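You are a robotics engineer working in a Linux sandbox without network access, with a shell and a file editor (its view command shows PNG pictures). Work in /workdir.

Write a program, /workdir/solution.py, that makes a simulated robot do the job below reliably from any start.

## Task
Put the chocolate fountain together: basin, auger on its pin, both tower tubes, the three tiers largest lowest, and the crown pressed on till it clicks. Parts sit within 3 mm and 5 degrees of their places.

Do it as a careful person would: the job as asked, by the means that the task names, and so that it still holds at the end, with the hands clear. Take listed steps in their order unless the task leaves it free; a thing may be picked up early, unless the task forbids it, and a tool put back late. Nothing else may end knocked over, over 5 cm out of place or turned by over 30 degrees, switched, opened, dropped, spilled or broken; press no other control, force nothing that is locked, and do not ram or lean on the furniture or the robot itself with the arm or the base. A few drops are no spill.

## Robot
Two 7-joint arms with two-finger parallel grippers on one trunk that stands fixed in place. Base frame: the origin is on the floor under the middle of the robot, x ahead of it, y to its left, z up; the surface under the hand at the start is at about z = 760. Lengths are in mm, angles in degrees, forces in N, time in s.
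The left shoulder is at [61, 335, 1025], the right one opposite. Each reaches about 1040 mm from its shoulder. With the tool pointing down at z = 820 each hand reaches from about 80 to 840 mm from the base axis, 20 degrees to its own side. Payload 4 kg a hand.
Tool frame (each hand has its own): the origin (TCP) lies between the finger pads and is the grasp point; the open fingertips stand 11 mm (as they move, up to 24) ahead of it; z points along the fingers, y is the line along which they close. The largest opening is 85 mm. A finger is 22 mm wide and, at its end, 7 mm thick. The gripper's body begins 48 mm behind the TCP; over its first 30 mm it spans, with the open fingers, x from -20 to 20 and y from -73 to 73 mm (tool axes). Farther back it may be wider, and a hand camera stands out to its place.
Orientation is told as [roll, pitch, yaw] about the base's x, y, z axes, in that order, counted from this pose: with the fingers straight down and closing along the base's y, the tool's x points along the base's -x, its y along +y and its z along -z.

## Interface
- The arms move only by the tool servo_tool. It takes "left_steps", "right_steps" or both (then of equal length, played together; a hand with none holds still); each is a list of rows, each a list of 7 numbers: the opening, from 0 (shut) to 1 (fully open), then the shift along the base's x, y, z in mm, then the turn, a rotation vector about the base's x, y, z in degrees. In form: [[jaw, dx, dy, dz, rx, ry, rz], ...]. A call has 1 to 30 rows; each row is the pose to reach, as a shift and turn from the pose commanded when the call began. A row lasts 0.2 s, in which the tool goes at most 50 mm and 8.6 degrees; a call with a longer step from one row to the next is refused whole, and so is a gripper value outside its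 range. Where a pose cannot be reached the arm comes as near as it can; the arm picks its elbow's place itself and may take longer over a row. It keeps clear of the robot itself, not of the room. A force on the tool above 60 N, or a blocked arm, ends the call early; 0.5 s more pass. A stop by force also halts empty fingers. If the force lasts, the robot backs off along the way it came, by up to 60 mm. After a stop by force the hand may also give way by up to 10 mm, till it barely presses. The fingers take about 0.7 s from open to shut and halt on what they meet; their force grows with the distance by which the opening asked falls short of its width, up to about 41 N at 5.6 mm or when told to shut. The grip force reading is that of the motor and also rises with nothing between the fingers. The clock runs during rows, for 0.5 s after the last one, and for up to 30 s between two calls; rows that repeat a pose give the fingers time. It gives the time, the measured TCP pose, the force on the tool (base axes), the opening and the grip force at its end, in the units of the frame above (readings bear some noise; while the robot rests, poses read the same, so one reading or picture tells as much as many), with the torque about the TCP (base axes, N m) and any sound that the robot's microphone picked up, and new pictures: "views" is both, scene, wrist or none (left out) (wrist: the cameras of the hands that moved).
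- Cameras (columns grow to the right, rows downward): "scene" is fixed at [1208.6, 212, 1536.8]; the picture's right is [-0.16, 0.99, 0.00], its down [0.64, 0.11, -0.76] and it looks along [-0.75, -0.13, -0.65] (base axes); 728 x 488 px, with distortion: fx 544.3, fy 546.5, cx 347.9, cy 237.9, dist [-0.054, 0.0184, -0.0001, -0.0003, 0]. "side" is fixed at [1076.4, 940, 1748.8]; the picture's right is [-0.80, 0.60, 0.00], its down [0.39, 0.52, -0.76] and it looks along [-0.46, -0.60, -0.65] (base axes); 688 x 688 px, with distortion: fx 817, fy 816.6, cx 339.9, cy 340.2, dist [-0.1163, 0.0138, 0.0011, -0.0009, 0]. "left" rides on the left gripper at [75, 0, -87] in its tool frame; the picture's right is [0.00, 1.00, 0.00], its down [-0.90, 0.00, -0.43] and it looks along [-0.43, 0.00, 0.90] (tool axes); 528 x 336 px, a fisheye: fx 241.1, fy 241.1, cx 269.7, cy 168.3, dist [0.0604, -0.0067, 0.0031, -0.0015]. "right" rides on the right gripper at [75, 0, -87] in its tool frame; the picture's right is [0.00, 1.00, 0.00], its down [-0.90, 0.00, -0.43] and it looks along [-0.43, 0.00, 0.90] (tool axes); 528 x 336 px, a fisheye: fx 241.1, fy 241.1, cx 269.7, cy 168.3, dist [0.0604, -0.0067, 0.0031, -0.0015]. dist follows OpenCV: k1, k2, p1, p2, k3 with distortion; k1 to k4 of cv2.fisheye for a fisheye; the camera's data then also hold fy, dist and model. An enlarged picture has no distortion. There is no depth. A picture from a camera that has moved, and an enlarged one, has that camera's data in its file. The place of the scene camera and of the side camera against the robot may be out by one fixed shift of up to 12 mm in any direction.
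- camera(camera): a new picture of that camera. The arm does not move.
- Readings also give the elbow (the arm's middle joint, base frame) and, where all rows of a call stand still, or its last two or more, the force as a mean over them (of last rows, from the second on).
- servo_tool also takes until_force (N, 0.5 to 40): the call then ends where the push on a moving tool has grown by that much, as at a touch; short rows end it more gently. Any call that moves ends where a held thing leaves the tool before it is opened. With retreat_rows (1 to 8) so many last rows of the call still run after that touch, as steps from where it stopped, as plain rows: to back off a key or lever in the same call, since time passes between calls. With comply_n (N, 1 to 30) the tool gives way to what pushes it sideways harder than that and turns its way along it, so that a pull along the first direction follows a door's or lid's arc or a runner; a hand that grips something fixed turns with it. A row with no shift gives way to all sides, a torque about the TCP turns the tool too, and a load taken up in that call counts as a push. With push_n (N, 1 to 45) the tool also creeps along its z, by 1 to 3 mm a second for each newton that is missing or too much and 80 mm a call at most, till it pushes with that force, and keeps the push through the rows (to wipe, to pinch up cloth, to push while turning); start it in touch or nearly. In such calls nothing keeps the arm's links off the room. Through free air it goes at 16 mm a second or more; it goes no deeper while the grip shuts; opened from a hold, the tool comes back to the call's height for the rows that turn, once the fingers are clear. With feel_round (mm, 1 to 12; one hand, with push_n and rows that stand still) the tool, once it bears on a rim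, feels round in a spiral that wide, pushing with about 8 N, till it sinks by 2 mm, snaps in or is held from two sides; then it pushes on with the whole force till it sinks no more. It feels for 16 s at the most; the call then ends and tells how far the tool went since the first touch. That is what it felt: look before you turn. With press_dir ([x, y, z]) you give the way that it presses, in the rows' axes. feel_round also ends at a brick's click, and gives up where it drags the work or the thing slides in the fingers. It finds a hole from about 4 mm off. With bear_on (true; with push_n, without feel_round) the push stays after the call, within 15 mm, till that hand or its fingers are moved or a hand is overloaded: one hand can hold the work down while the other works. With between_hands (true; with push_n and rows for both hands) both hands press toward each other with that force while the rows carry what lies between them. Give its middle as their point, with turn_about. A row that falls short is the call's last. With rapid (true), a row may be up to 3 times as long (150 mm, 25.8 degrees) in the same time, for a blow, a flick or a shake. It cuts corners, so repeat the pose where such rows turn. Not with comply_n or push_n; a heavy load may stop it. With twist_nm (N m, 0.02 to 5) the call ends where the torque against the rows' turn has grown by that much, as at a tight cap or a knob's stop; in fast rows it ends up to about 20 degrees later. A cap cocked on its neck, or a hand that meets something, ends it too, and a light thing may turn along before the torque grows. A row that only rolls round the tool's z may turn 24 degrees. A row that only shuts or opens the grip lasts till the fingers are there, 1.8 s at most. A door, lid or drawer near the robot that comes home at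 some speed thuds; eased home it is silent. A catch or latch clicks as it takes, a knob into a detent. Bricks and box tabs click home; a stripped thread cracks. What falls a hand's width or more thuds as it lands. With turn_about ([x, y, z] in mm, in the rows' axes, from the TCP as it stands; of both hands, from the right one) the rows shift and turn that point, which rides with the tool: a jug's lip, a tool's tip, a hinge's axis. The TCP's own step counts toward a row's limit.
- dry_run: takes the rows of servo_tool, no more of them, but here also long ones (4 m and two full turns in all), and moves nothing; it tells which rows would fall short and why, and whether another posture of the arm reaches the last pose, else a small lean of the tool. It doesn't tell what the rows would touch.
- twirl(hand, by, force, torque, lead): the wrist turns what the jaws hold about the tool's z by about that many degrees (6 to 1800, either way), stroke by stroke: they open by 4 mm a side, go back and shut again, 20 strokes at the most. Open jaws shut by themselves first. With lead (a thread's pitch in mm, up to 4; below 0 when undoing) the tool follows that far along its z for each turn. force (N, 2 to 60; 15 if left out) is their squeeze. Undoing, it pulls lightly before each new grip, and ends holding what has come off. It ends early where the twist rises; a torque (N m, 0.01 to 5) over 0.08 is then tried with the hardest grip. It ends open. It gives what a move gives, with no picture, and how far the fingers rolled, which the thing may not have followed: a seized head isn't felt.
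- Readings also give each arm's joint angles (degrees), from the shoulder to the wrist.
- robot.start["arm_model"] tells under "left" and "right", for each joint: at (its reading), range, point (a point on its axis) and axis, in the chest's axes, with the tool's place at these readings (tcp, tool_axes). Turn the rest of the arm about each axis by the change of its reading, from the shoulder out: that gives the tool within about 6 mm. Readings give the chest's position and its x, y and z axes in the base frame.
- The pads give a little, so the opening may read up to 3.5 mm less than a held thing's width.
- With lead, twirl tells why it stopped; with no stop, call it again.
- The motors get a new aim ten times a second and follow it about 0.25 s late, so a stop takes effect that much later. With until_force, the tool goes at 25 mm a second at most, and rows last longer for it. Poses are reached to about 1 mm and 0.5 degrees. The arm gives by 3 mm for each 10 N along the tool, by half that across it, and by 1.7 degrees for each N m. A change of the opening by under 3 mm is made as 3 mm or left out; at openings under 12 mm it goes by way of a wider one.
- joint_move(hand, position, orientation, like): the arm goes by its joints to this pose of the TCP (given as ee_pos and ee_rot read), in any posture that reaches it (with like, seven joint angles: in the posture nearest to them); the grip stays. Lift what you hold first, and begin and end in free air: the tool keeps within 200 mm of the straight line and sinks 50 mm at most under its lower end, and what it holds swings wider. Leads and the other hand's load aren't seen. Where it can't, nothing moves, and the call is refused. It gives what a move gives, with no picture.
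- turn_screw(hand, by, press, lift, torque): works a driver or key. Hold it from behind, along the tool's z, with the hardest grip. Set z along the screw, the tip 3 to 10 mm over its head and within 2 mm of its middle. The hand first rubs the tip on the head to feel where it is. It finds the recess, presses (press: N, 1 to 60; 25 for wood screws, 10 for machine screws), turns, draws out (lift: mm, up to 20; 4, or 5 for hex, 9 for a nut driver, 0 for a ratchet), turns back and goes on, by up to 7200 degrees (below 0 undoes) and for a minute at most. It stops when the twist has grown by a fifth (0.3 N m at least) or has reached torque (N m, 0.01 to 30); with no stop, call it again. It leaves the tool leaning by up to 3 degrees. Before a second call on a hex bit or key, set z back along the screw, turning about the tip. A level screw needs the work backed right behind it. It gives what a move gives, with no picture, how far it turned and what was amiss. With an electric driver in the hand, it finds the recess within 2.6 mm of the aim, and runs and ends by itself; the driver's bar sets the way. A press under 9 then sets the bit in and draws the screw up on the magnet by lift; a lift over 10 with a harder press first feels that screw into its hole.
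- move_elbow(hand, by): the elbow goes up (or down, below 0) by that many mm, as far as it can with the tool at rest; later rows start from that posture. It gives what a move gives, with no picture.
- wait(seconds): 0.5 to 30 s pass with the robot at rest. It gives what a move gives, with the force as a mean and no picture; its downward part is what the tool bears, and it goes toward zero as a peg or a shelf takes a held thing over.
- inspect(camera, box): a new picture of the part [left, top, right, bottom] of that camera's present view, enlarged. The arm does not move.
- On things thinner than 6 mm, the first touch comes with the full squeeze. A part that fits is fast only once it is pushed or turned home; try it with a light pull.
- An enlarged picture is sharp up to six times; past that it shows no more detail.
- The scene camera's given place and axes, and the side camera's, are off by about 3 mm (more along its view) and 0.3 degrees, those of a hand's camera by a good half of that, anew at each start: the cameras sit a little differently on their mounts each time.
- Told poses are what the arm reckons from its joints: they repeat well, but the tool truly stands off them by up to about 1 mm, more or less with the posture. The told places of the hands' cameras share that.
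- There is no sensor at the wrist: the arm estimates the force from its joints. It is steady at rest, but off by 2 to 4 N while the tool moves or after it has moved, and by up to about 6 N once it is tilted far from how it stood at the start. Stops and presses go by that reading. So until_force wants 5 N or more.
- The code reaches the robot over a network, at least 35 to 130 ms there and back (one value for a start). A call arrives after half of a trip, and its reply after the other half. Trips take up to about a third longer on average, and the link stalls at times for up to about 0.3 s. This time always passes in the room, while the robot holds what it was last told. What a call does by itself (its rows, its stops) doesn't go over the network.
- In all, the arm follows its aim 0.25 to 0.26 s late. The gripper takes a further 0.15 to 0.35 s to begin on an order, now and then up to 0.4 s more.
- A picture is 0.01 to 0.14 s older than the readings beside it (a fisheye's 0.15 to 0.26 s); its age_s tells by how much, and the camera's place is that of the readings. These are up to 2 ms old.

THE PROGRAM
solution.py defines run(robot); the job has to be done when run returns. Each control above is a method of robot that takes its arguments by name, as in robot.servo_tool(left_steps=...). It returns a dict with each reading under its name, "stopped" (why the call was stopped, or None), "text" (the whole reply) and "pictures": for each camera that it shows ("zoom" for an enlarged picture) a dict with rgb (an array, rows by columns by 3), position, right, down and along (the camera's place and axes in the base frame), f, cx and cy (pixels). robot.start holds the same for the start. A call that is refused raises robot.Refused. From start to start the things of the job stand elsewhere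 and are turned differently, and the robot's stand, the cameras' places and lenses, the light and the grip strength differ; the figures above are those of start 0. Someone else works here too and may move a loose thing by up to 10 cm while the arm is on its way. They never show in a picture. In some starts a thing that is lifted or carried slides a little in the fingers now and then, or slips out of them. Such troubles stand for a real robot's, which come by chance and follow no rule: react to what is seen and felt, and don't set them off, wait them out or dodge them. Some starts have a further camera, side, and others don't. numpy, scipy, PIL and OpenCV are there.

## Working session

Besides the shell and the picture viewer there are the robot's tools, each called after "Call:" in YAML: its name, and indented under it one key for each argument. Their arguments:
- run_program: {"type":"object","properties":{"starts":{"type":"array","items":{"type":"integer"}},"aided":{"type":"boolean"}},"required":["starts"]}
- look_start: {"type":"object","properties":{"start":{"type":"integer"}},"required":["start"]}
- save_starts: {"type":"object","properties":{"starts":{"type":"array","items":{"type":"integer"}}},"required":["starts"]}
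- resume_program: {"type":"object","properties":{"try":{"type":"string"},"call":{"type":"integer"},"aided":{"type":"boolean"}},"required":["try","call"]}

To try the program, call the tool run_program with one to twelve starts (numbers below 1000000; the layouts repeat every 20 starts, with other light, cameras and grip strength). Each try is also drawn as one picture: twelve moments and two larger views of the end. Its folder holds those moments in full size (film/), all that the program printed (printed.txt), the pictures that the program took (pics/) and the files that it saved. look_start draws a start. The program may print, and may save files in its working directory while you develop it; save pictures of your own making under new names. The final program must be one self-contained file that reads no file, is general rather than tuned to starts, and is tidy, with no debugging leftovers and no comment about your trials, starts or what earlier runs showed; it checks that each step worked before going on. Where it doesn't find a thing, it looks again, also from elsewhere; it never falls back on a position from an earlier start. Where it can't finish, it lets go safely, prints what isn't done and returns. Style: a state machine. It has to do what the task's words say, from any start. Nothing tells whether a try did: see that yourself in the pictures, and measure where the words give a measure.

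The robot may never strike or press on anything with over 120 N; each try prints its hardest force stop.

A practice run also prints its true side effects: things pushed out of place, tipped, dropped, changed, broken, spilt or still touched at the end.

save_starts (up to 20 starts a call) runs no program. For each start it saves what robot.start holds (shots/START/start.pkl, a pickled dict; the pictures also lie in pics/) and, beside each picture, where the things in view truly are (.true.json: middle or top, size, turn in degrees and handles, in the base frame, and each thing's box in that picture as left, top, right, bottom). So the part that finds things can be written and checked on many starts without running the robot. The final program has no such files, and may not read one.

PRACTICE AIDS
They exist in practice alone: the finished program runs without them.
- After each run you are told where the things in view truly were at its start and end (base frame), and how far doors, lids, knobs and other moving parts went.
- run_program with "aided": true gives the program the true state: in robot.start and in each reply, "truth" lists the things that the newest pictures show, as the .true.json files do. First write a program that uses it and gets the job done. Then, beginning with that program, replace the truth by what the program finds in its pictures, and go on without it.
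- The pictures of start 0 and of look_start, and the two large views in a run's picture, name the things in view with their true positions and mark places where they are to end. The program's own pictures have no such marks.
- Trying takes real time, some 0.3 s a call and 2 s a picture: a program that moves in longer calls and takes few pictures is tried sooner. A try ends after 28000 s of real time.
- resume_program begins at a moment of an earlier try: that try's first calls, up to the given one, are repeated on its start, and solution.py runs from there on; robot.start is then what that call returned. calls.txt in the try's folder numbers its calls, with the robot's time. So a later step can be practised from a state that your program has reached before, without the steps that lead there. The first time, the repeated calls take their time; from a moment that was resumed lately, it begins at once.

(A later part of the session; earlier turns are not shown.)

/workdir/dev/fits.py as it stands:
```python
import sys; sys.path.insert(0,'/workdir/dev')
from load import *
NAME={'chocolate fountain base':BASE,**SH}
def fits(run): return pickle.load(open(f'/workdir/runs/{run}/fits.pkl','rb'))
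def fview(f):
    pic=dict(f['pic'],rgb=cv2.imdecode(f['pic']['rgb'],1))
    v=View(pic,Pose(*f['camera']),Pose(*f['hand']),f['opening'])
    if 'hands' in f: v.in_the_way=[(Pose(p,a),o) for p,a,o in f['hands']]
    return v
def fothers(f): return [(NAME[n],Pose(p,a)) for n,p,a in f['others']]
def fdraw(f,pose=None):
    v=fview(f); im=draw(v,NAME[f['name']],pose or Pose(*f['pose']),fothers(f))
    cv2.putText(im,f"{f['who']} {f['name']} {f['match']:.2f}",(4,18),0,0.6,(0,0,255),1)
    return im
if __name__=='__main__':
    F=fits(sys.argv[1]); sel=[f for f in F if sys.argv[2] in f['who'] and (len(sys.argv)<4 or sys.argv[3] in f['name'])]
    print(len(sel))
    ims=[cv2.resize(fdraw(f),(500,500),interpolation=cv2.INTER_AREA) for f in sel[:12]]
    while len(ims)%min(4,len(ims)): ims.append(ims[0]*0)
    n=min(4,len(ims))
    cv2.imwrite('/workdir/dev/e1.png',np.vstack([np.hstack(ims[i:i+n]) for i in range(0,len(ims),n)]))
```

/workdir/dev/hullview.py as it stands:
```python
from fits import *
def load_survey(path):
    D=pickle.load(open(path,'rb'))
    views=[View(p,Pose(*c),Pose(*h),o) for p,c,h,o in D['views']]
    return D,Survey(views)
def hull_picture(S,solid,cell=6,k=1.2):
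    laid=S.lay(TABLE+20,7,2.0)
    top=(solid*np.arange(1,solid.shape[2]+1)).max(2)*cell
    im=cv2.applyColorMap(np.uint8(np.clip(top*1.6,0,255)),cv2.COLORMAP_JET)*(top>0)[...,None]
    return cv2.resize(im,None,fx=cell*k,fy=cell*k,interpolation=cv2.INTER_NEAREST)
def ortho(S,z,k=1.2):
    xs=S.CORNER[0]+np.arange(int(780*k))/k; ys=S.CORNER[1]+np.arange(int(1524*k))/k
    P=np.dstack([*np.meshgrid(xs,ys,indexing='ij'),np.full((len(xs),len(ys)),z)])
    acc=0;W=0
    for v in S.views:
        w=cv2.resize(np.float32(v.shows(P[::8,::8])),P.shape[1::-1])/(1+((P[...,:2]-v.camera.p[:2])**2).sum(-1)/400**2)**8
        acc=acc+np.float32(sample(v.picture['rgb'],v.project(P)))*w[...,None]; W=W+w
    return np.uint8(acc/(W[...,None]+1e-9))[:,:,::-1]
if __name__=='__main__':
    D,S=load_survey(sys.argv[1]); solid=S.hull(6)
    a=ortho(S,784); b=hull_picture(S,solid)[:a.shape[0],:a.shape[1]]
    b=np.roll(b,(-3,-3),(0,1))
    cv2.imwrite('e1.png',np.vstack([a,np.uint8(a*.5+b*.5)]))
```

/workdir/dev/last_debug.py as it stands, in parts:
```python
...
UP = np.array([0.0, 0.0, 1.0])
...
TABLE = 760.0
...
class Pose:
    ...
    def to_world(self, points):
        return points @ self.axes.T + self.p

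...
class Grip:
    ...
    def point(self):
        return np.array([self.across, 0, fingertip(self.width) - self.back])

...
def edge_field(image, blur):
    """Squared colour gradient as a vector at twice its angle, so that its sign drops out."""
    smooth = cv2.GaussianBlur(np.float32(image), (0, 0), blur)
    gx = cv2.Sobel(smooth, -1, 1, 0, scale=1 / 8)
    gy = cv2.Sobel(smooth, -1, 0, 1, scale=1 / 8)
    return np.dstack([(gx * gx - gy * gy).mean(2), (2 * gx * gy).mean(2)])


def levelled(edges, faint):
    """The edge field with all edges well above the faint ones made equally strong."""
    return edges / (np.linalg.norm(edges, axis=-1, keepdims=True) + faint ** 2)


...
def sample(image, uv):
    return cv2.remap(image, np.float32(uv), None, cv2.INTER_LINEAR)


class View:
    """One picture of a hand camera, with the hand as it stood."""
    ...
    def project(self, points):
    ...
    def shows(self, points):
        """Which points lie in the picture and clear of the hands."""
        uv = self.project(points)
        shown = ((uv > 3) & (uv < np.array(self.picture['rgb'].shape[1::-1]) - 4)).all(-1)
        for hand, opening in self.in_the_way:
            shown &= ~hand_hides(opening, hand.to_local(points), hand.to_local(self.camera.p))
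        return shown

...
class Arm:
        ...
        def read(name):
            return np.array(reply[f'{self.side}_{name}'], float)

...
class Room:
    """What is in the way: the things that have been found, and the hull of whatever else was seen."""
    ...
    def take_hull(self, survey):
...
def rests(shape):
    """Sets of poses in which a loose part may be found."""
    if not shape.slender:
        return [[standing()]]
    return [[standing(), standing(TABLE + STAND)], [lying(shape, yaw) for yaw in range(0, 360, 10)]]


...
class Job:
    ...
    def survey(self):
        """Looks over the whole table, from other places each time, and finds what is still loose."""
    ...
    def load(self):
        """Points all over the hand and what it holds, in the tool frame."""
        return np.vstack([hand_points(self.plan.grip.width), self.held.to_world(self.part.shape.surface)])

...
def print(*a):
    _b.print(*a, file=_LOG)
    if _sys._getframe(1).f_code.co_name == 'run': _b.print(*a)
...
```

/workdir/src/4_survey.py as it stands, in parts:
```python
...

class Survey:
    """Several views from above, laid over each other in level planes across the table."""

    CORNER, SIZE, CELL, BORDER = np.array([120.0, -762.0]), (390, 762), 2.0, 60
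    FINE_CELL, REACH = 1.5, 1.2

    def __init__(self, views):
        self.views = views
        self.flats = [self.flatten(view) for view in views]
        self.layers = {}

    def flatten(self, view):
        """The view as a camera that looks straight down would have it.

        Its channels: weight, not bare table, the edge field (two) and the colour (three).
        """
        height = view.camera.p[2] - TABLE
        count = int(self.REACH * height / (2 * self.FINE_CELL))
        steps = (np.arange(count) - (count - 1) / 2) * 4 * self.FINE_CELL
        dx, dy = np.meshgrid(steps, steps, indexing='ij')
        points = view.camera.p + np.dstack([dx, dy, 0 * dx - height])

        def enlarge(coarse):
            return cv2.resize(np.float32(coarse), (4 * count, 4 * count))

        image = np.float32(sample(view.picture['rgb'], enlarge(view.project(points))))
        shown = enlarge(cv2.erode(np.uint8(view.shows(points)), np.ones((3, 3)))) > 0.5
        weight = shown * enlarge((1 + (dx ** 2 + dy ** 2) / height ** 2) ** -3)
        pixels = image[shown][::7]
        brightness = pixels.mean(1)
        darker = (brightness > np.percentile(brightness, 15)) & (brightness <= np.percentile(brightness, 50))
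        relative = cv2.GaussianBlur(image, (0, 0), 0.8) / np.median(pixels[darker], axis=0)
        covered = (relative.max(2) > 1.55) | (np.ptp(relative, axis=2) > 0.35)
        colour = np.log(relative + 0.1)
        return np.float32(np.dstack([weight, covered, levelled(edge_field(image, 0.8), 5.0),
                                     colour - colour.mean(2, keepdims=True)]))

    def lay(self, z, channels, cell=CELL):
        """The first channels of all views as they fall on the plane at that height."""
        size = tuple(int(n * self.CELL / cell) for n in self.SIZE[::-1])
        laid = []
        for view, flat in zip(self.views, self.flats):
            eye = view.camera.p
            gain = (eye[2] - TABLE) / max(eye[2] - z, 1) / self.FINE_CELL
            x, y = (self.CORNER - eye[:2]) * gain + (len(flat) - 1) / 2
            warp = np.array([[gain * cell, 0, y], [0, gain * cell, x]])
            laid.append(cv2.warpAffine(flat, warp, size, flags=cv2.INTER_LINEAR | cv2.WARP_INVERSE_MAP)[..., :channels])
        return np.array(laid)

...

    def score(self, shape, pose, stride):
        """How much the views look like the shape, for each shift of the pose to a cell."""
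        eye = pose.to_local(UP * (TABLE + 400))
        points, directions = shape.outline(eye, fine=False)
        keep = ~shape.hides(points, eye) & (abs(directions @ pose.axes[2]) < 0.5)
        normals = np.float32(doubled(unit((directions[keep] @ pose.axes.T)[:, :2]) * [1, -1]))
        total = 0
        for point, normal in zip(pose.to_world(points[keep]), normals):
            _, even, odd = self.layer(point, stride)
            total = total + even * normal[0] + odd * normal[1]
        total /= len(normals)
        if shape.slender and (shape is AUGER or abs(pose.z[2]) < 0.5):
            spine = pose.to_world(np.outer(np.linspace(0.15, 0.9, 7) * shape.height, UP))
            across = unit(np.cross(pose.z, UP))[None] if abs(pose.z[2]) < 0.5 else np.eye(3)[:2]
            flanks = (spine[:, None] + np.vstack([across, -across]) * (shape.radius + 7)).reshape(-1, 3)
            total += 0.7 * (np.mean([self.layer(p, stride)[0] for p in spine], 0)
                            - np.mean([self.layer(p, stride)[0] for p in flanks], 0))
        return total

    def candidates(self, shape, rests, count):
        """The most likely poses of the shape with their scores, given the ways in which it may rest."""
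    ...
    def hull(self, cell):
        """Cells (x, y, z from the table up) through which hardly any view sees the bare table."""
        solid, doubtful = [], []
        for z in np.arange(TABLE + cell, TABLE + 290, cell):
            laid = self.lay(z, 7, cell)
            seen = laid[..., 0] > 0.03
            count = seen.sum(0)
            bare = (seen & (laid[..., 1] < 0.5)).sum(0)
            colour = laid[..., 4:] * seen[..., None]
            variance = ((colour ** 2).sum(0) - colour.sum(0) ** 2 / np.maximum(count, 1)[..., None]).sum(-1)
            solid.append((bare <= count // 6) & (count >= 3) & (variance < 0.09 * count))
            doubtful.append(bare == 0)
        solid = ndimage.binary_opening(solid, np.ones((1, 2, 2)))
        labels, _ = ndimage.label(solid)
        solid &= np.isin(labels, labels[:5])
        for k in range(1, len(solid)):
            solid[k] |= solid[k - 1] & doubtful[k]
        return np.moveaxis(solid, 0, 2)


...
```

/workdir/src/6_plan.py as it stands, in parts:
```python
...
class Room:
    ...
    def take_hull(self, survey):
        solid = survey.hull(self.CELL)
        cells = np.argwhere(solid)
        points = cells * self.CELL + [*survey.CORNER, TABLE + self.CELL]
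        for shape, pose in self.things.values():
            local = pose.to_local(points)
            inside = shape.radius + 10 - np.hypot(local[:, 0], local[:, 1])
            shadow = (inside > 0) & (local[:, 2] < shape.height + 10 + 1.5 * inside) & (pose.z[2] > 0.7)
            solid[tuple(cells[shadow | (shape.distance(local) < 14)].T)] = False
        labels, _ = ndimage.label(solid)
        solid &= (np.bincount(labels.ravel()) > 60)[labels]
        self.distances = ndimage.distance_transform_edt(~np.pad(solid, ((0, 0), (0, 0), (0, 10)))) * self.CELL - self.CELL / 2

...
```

View /workdir/runs/017_start47/m.png

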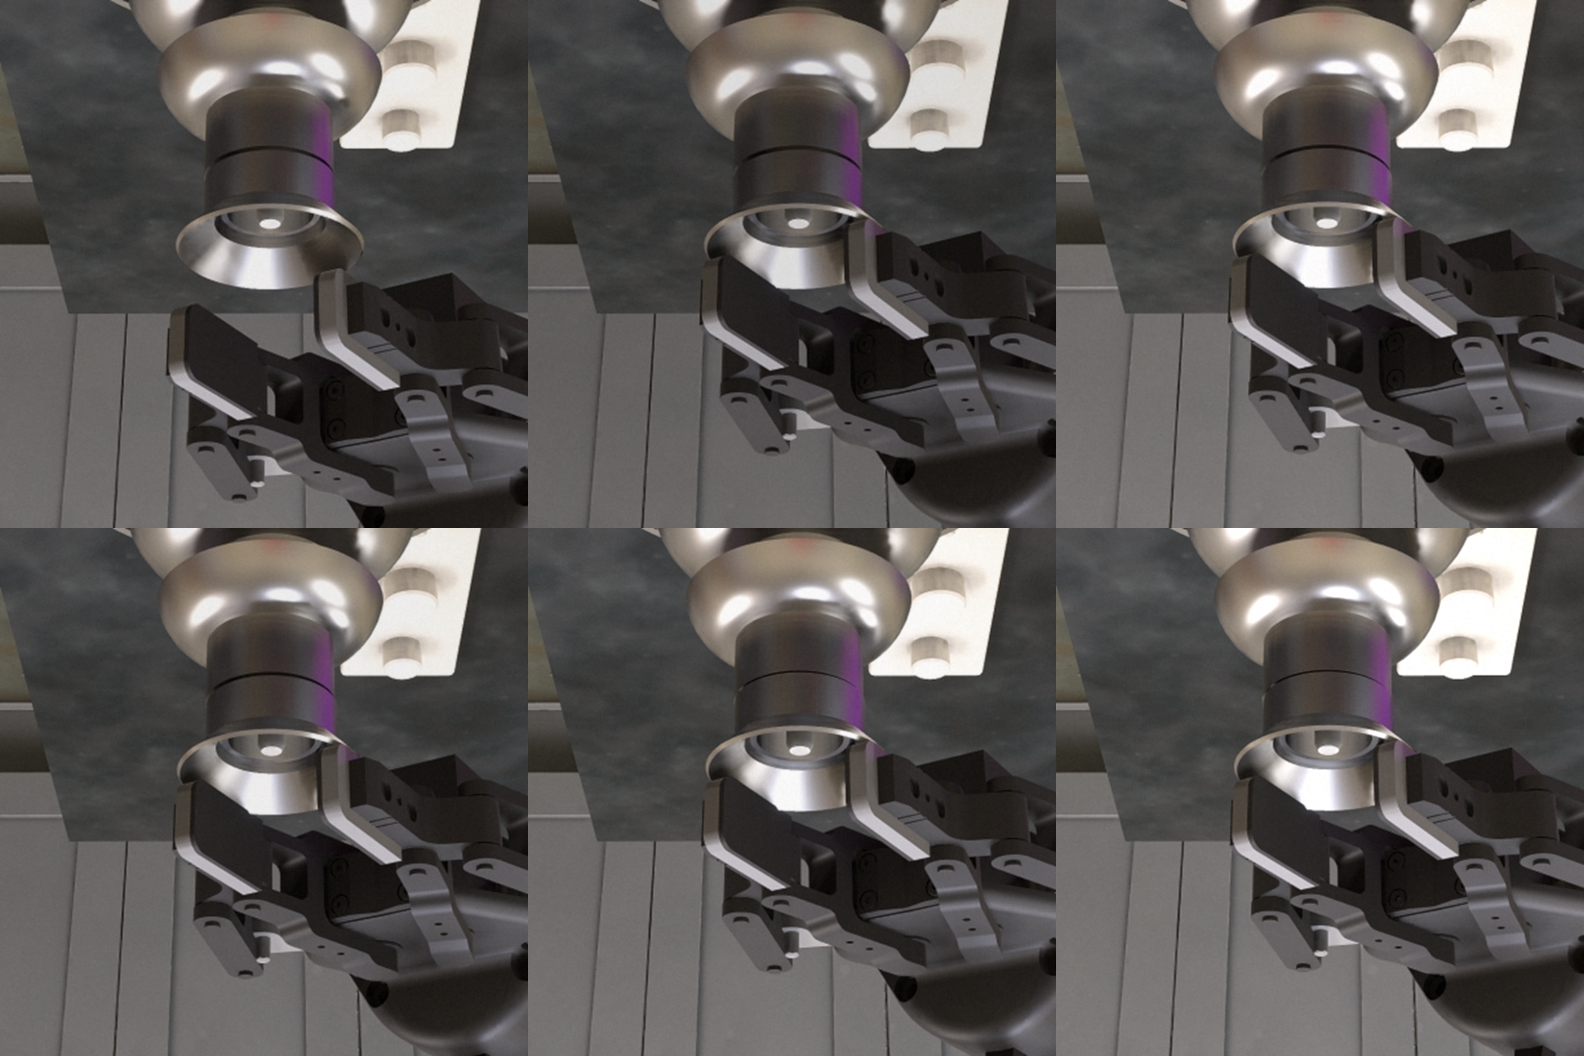

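```bash
cd /workdir && cp -r src dev/src_012 && python3 - <<'E'
import re
p='src/4_survey.py'; s=open(p).read()
s=s.replace('''    FINE_CELL, REACH = 1.5, 1.2
''','''    FINE_CELL, REACH = 1.5, 1.2
    ONE = 127                   # the maps are kept as small whole numbers, with this for 1
''')
s=s.replace('''        return np.float32(np.dstack([weight, covered, levelled(edge_field(image, 0.8), 5.0),
                                     colour - colour.mean(2, keepdims=True)]))
''','''        channels = weight, covered, levelled(edge_field(image, 0.8), 5.0), colour - colour.mean(2, keepdims=True)
        return np.dstack([np.int16(np.round(self.ONE * channel)) for channel in channels])
''')
a=s.index('    def lay(self'); b=s.index('    def score(')
s=s[:a]+'''    def lay(self, z, cell):
        """The channels of each view in turn, as they fall on the plane at that height."""
        size = tuple(int(n * self.CELL / cell) for n in self.SIZE[::-1])
        for view, flat in zip(self.views, self.flats):
            eye = view.camera.p
            gain = (eye[2] - TABLE) / max(eye[2] - z, 1) / self.FINE_CELL
            x, y = (self.CORNER - eye[:2]) * gain + (len(flat) - 1) / 2
            warp = np.array([[gain * cell, 0, y], [0, gain * cell, x]])
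            laid = cv2.warpAffine(flat, warp, size, flags=cv2.INTER_LINEAR | cv2.WARP_INVERSE_MAP)
            yield np.moveaxis(laid, 2, 0).astype(np.float32, order='C') / self.ONE

    def layer(self, point, stride):
        """The views' mean cover and edge field at the point, for each shift of it to a cell."""
        z = 4 * round(point[2] / 4)
        if z not in self.layers:
            count, cover, weights, edges = 0, 0, 0.2, 0
            for laid in self.lay(z, self.CELL):
                seen = laid[0] > 0.03
                count, cover = count + seen, cover + seen * laid[1]
                weights, edges = weights + laid[0], edges + laid[0] * laid[2:4]
            planes = [(cover / np.maximum(count, 3)) ** 4, *(edges / weights)]
            self.layers[z] = [np.pad(np.int8(np.round(self.ONE * cv2.GaussianBlur(np.float32(plane), (0, 0), 0.7))), self.BORDER)
                              for plane in planes]
        i, j = np.int32(np.round(point[:2] / self.CELL)) + self.BORDER
        return [np.float32(plane[i:i + self.SIZE[0]:stride, j:j + self.SIZE[1]:stride]) / self.ONE for plane in self.layers[z]]

'''+s[b:]
s=s.replace('''            laid = self.lay(z, 7, cell)
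            seen = laid[..., 0] > 0.03
            count = seen.sum(0)
            bare = (seen & (laid[..., 1] < 0.5)).sum(0)
            colour = laid[..., 4:] * seen[..., None]
            variance = ((colour ** 2).sum(0) - colour.sum(0) ** 2 / np.maximum(count, 1)[..., None]).sum(-1)
''','''            laid = np.array(list(self.lay(z, cell)))
            seen = laid[:, 0] > 0.03
            count = seen.sum(0)
            bare = (seen & (laid[:, 1] < 0.5)).sum(0)
            colour = laid[:, 4:] * seen[:, None]
            variance = ((colour ** 2).sum(0) - colour.sum(0) ** 2 / np.maximum(count, 1)).sum(0)
''')
open(p,'w').write(s)
E
sed -i 's/    laid=S.lay(TABLE+20,7,2.0)\n//' dev/hullview.py; sed -i '/laid=S.lay/d' dev/hullview.py
cat > dev/t16.py <<'E'
from hullview import *
import resource,time
def rss(): return resource.getrusage(resource.RUSAGE_SELF).ru_maxrss//1024
print('base',rss())
D,S=load_survey(sys.argv[1]); print('flats',rss()); t0=time.time()
for n,shape in SH.items():
    t=D['truth'][n]
    for k,poses in enumerate(rests(shape)):
        c=S.candidates(shape,poses,3)
        print(n,k,[(round(float(sc),2),int(np.hypot(*(p.to_world(UP*shape.height/2)-t['centre'])[:2]))) for sc,p in c])
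print('cand',rss(),len(S.layers),time.time()-t0)
R=Room(); R.things={k:(NAME[n],Pose(p,a)) for k,(n,p,a) in D['things'].items()}
R.take_hull(S); print('hull',rss())
a=ortho(S,784); b=hull_picture(S,R.distances<0)[:a.shape[0],:a.shape[1]]; b=np.roll(b,(-3,-3),(0,1))
cv2.imwrite('e1.png',np.uint8(a*.6+b*.4))
E
cd dev && ls ../runs/012_start55/*.pkl && python3 t16.py $(ls ../runs/012_start55/survey*.pkl | head -1)
```

```text
../runs/012_start55/fits.pkl
../runs/012_start55/survey123.pkl
../runs/012_start55/survey306.pkl
../runs/012_start55/survey379.pkl
base 82
flats 205
fountain basin 0 [(0.57, 0), (0.2, 165), (0.17, 415)]
large fountain tier 0 [(0.53, 0), (0.28, 491), (0.27, 209)]
medium fountain tier 0 [(0.58, 534), (0.49, 1), (0.33, 258)]
small fountain tier 0 [(0.54, 164), (0.54, 2), (0.4, 697)]
fountain crown 0 [(0.58, 1), (0.48, 143), (0.43, 305)]
wide tower tube 0 [(0.56, 1), (0.32, 155), (0.31, 134)]
wide tower tube 1 [(0.78, 106), (0.77, 129), (0.74, 449)]
narrow tower tube 0 [(0.31, 259), (0.28, 685), (0.27, 264)]
narrow tower tube 1 [(0.98, 1), (0.77, 244), (0.74, 167)]
auger 0 [(0.59, 0), (0.34, 345), (0.32, 292)]
auger 1 [(0.59, 418), (0.46, 185), (0.44, 200)]
cand 283 33 9.266823530197144
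hull 352
```

View /workdir/dev/e1.png

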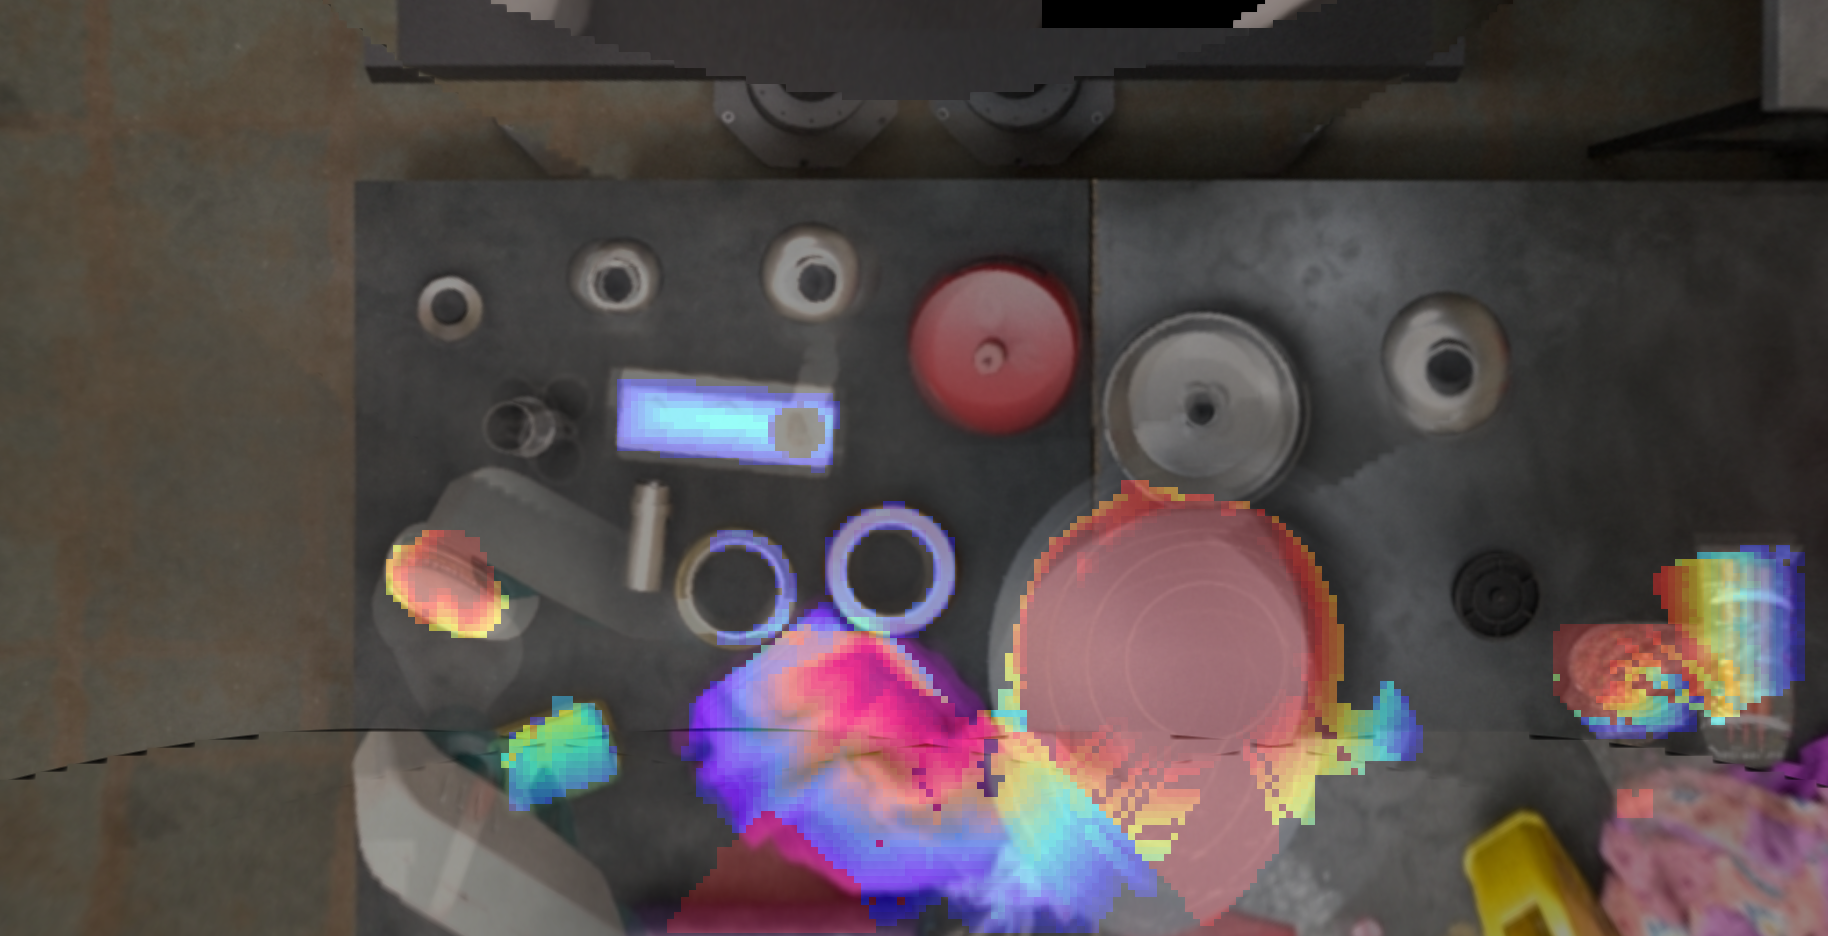

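```bash
cd /workdir/dev && cat > t17.py <<'E'
from hullview import *
rows=[]
for run in (55,50,46,42):
    D=pickle.load(open(sorted(glob.glob(f'../runs/012_start{run}/survey*.pkl'))[0],'rb'))
    views=[View(p,Pose(*c),Pose(*h),o) for p,c,h,o in D['views']]
    c=D['truth']['clear tape roll']['centre']
    P=np.dstack([*np.meshgrid(c[0]+np.arange(-90,90,.75),c[1]+np.arange(-90,90,.75),indexing='ij'),np.full((240,240),778.)])
    rows.append(np.hstack([np.uint8(np.clip(sample(v.picture['rgb'],v.project(P))*1.4,0,255))[:,:,::-1]*v.shows(P)[...,None] for v in views[5:]]))
cv2.imwrite('e1.png',np.vstack(rows))
E
python3 t17.py
```

```text
(no output)
```

View /workdir/dev/e1.png

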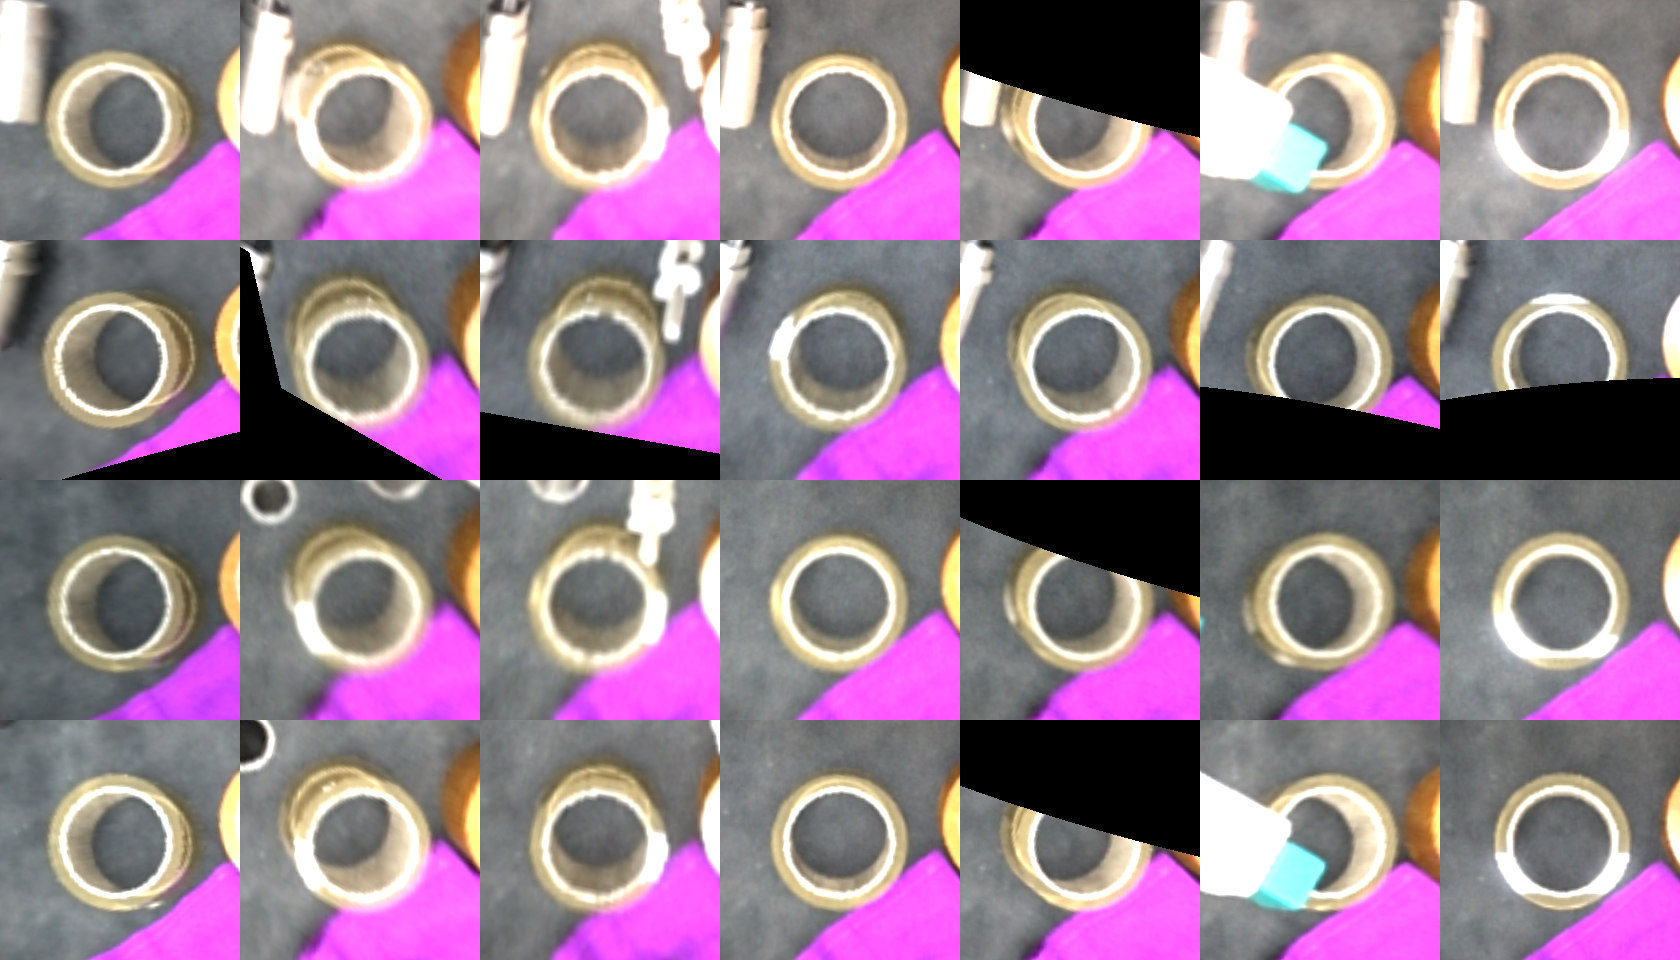

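```bash
cd /workdir && python3 - <<'E'
p='src/4_survey.py'; s=open(p).read()
s=s.replace('''Its channels: weight, not bare table, the edge field (two) and the colour (three).''','''Its channels: weight, not bare table, the edge field (two), perhaps not bare table, and the colour (three).''')
s=s.replace('''        colour = np.log(relative + 0.1)
        channels = weight, covered, levelled(edge_field(image, 0.8), 5.0), colour - colour.mean(2, keepdims=True)
''','''        suspect = cv2.dilate(np.uint8(covered | (np.ptp(relative, axis=2) > 0.25)), np.ones((3, 3)))
        colour = np.log(relative + 0.1)
        channels = weight, covered, levelled(edge_field(image, 0.8), 5.0), suspect, colour - colour.mean(2, keepdims=True)
''')
s=s.replace("bare = (seen & (laid[:, 1] < 0.5)).sum(0)","bare = (seen & (laid[:, 4] < 0.5)).sum(0)").replace("colour = laid[:, 4:] * seen[:, None]","colour = laid[:, 5:] * seen[:, None]")
open(p,'w').write(s)
E
cd dev && cat > t18.py <<'E'
from hullview import *
ims=[]
for run in sys.argv[1:]:
    D,S=load_survey(sorted(glob.glob(f'../runs/{run}/survey*.pkl'))[0])
    R=Room(); R.things={k:(NAME[n],Pose(p,a)) for k,(n,p,a) in D['things'].items()}
    R.take_hull(S)
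    a=ortho(S,784,.66667); b=hull_picture(S,R.distances<0,k=.66667)[:a.shape[0],:a.shape[1]]; b=np.roll(b,(-2,-2),(0,1))
    ims.append(np.uint8(a*.6+b*.4)[60:,40:940])
cv2.imwrite('e1.png',np.vstack([np.hstack(ims[i:i+2]) for i in range(0,len(ims),2)]))
E
python3 t18.py 012_start{55,50,46,42,51,54}
```

```text
(no output)
```

View /workdir/dev/e1.png

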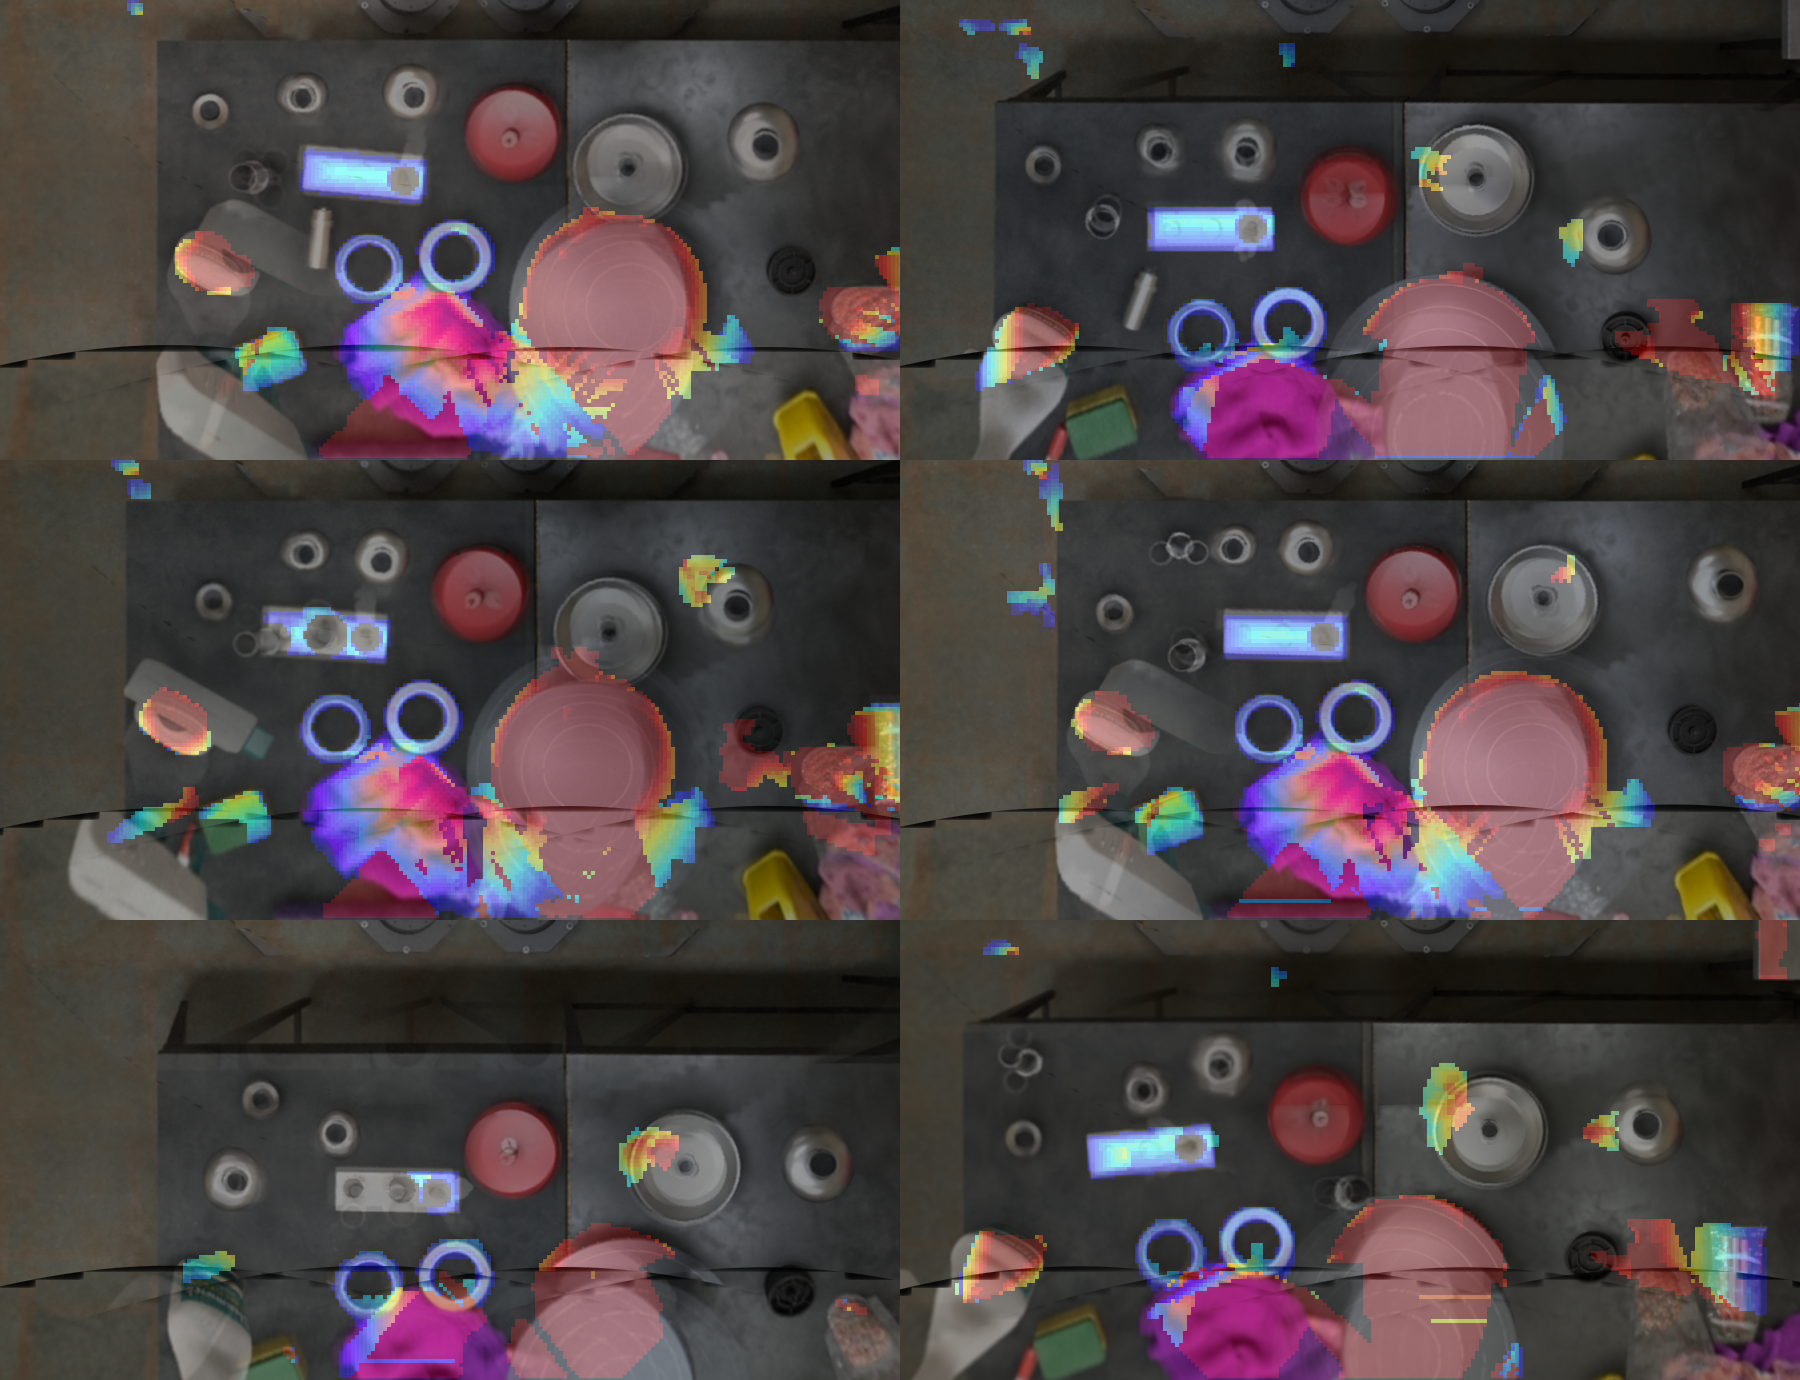

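```bash
cd /workdir && python3 - <<'E'
p='src/4_survey.py'; s=open(p).read()
s=s.replace("(count >= 3) & (variance","(count >= 2) & (variance")
s=s.replace('''        labels, _ = ndimage.label(solid)
        solid &= np.isin(labels, labels[:5])
''','''        solid = grounded(solid)
''')
s=s.replace("        return np.moveaxis(solid, 0, 2)\n","        return solid\n")
s=s.replace("Cells (x, y, z from the table up)","Cells (z from the table up, x, y)")
s=s.replace('''class Survey:''','''def grounded(solid):
    """The solid cells (z, x, y) without specks and without what floats."""
    labels, _ = ndimage.label(solid)
    return solid & (np.bincount(labels[:4].ravel(), minlength=labels.max() + 1) > 30)[labels]


class Survey:''')
open(p,'w').write(s)
p='src/6_plan.py'; s=open(p).read()
s=s.replace('''        points = cells * self.CELL + [*survey.CORNER, TABLE + self.CELL]
''','''        points = cells[:, [1, 2, 0]] * self.CELL + [*survey.CORNER, TABLE + self.CELL]
''')
s=s.replace('''        labels, _ = ndimage.label(solid)
        solid &= (np.bincount(labels.ravel()) > 60)[labels]
        self.distances = ndimage.distance_transform_edt(~np.pad(solid, ((0, 0), (0, 0), (0, 10)))) * self.CELL - self.CELL / 2
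''','''        solid = np.pad(np.moveaxis(grounded(solid), 0, 2), ((0, 0), (0, 0), (0, 10)))
        self.distances = np.float32(ndimage.distance_transform_edt(~solid) - 0.5) * self.CELL
''')
open(p,'w').write(s)
E
cd dev; python3 t18.py 012_start{55,50,46,42,51,54}
```

```text
(no output)
```

View /workdir/dev/e1.png

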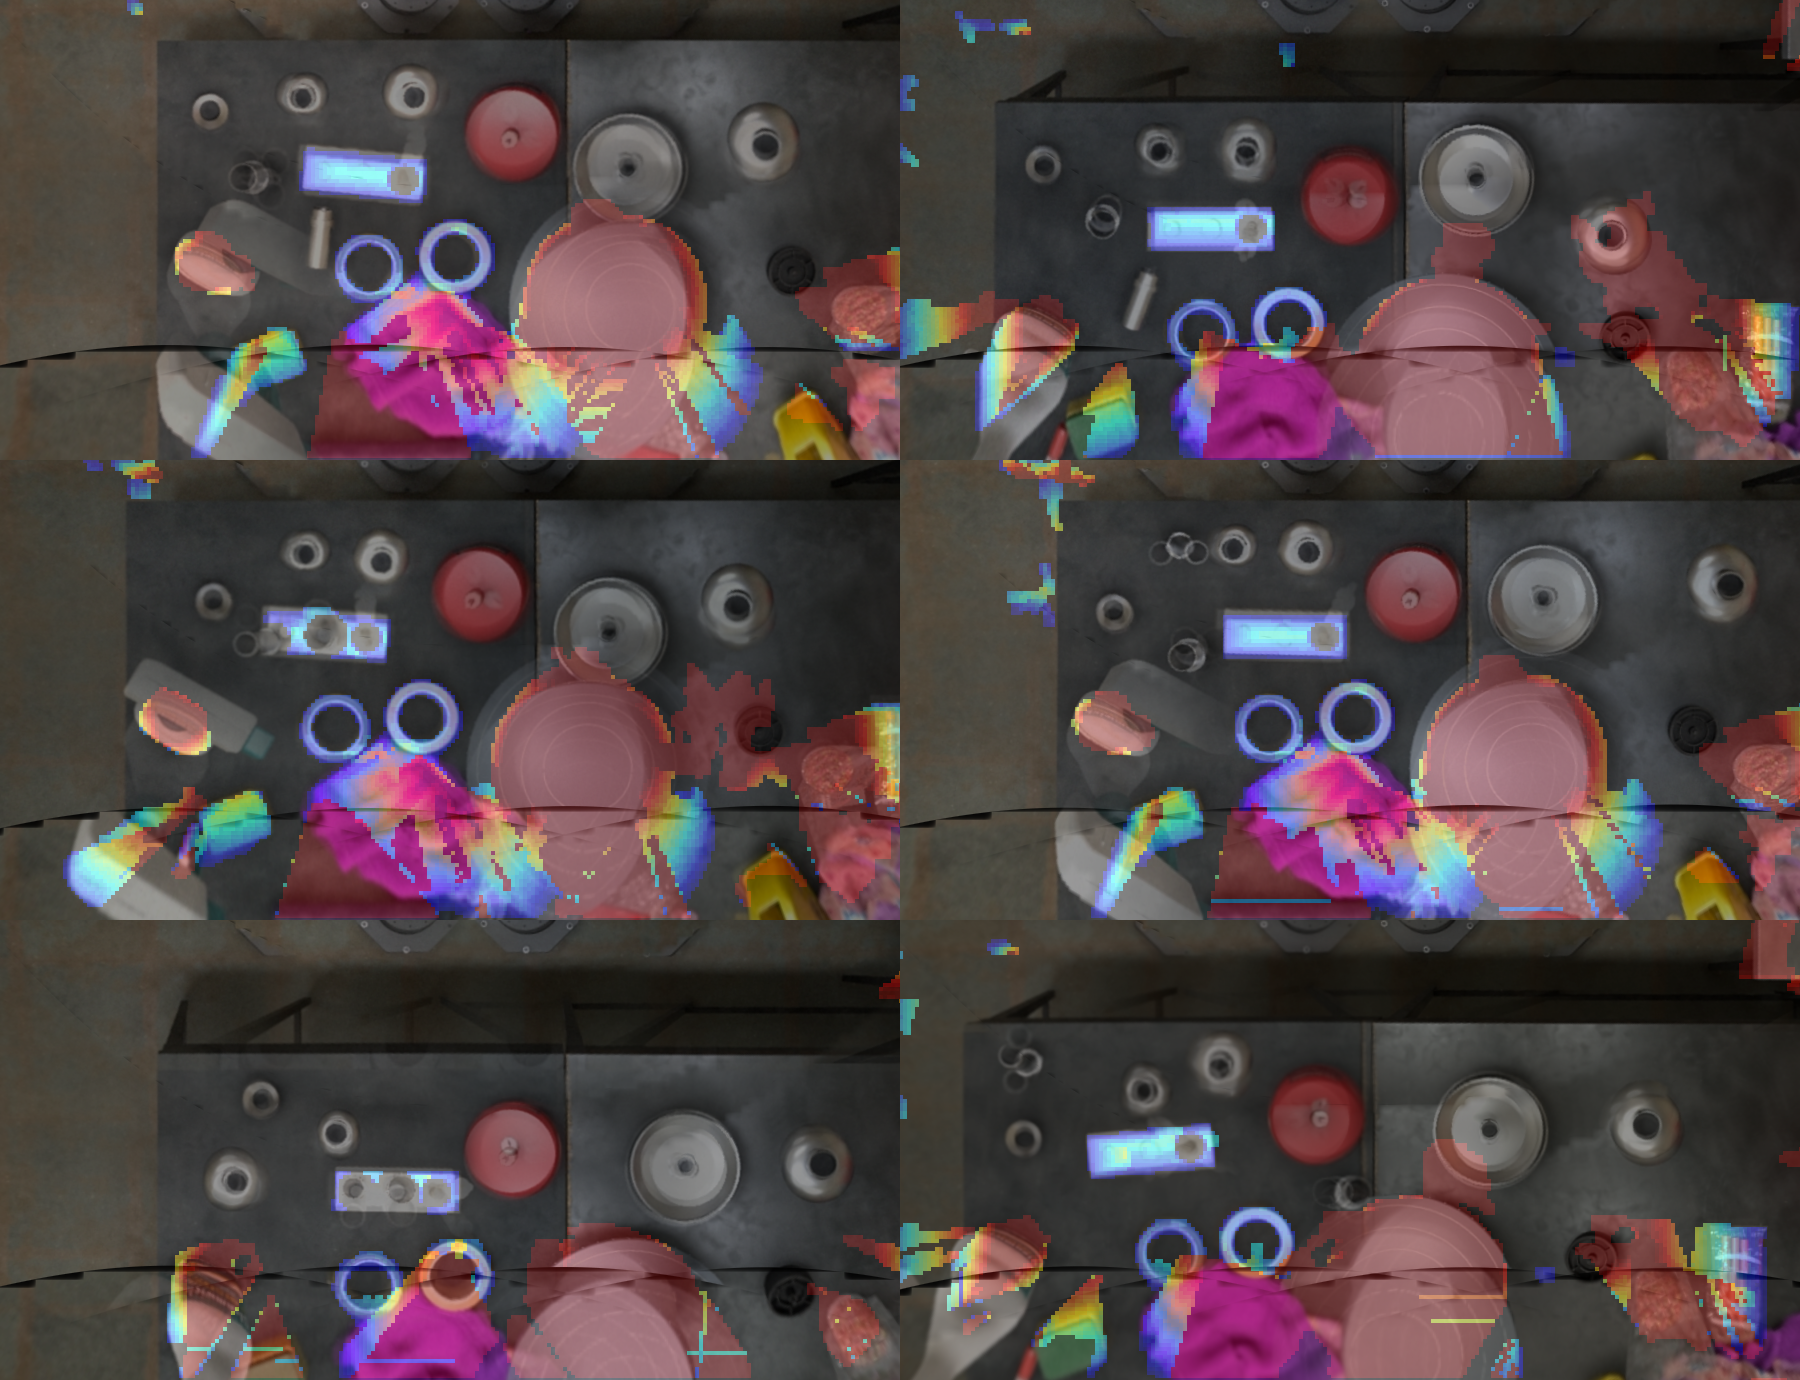

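```bash
cd /workdir && python3 - <<'E'
p='src/4_survey.py'; s=open(p).read()
s=s.replace("(count >= 2) & (variance","(count >= 2 + (z > TABLE + 50)) & (variance")
s=s.replace("return np.dstack([np.int16(np.round(self.ONE * channel)) for channel in channels])","return np.dstack([np.uint8(np.round(self.ONE * (np.clip(channel, -1, 1) + 1.0))) for channel in channels])")
s=s.replace('''cv2.INTER_LINEAR | cv2.WARP_INVERSE_MAP)
            yield np.moveaxis(laid, 2, 0).astype(np.float32, order='C') / self.ONE''','''cv2.INTER_LINEAR | cv2.WARP_INVERSE_MAP, borderValue=[self.ONE] * 4)
            yield np.moveaxis(laid, 2, 0).astype(np.float32, order='C') / self.ONE - 1''')
s=s.replace("ONE = 127                   # the maps are kept as small whole numbers, with this for 1","ONE = 127                   # the maps are kept as bytes, with this many steps from 0 to 1")
open(p,'w').write(s)
E
cd dev; python3 t16.py ../runs/012_start55/survey123.pkl | tail -8;  python3 t18.py 012_start{55,50,46,47,51,54}
```

```text
wide tower tube 0 [(0.56, 1), (0.32, 155), (0.31, 134)]
wide tower tube 1 [(0.78, 106), (0.77, 129), (0.74, 449)]
narrow tower tube 0 [(0.31, 259), (0.28, 685), (0.27, 264)]
narrow tower tube 1 [(0.98, 1), (0.77, 244), (0.74, 167)]
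auger 0 [(0.59, 0), (0.34, 345), (0.32, 292)]
auger 1 [(0.59, 418), (0.46, 185), (0.44, 200)]
cand 259 33 8.822471380233765
hull 325
```

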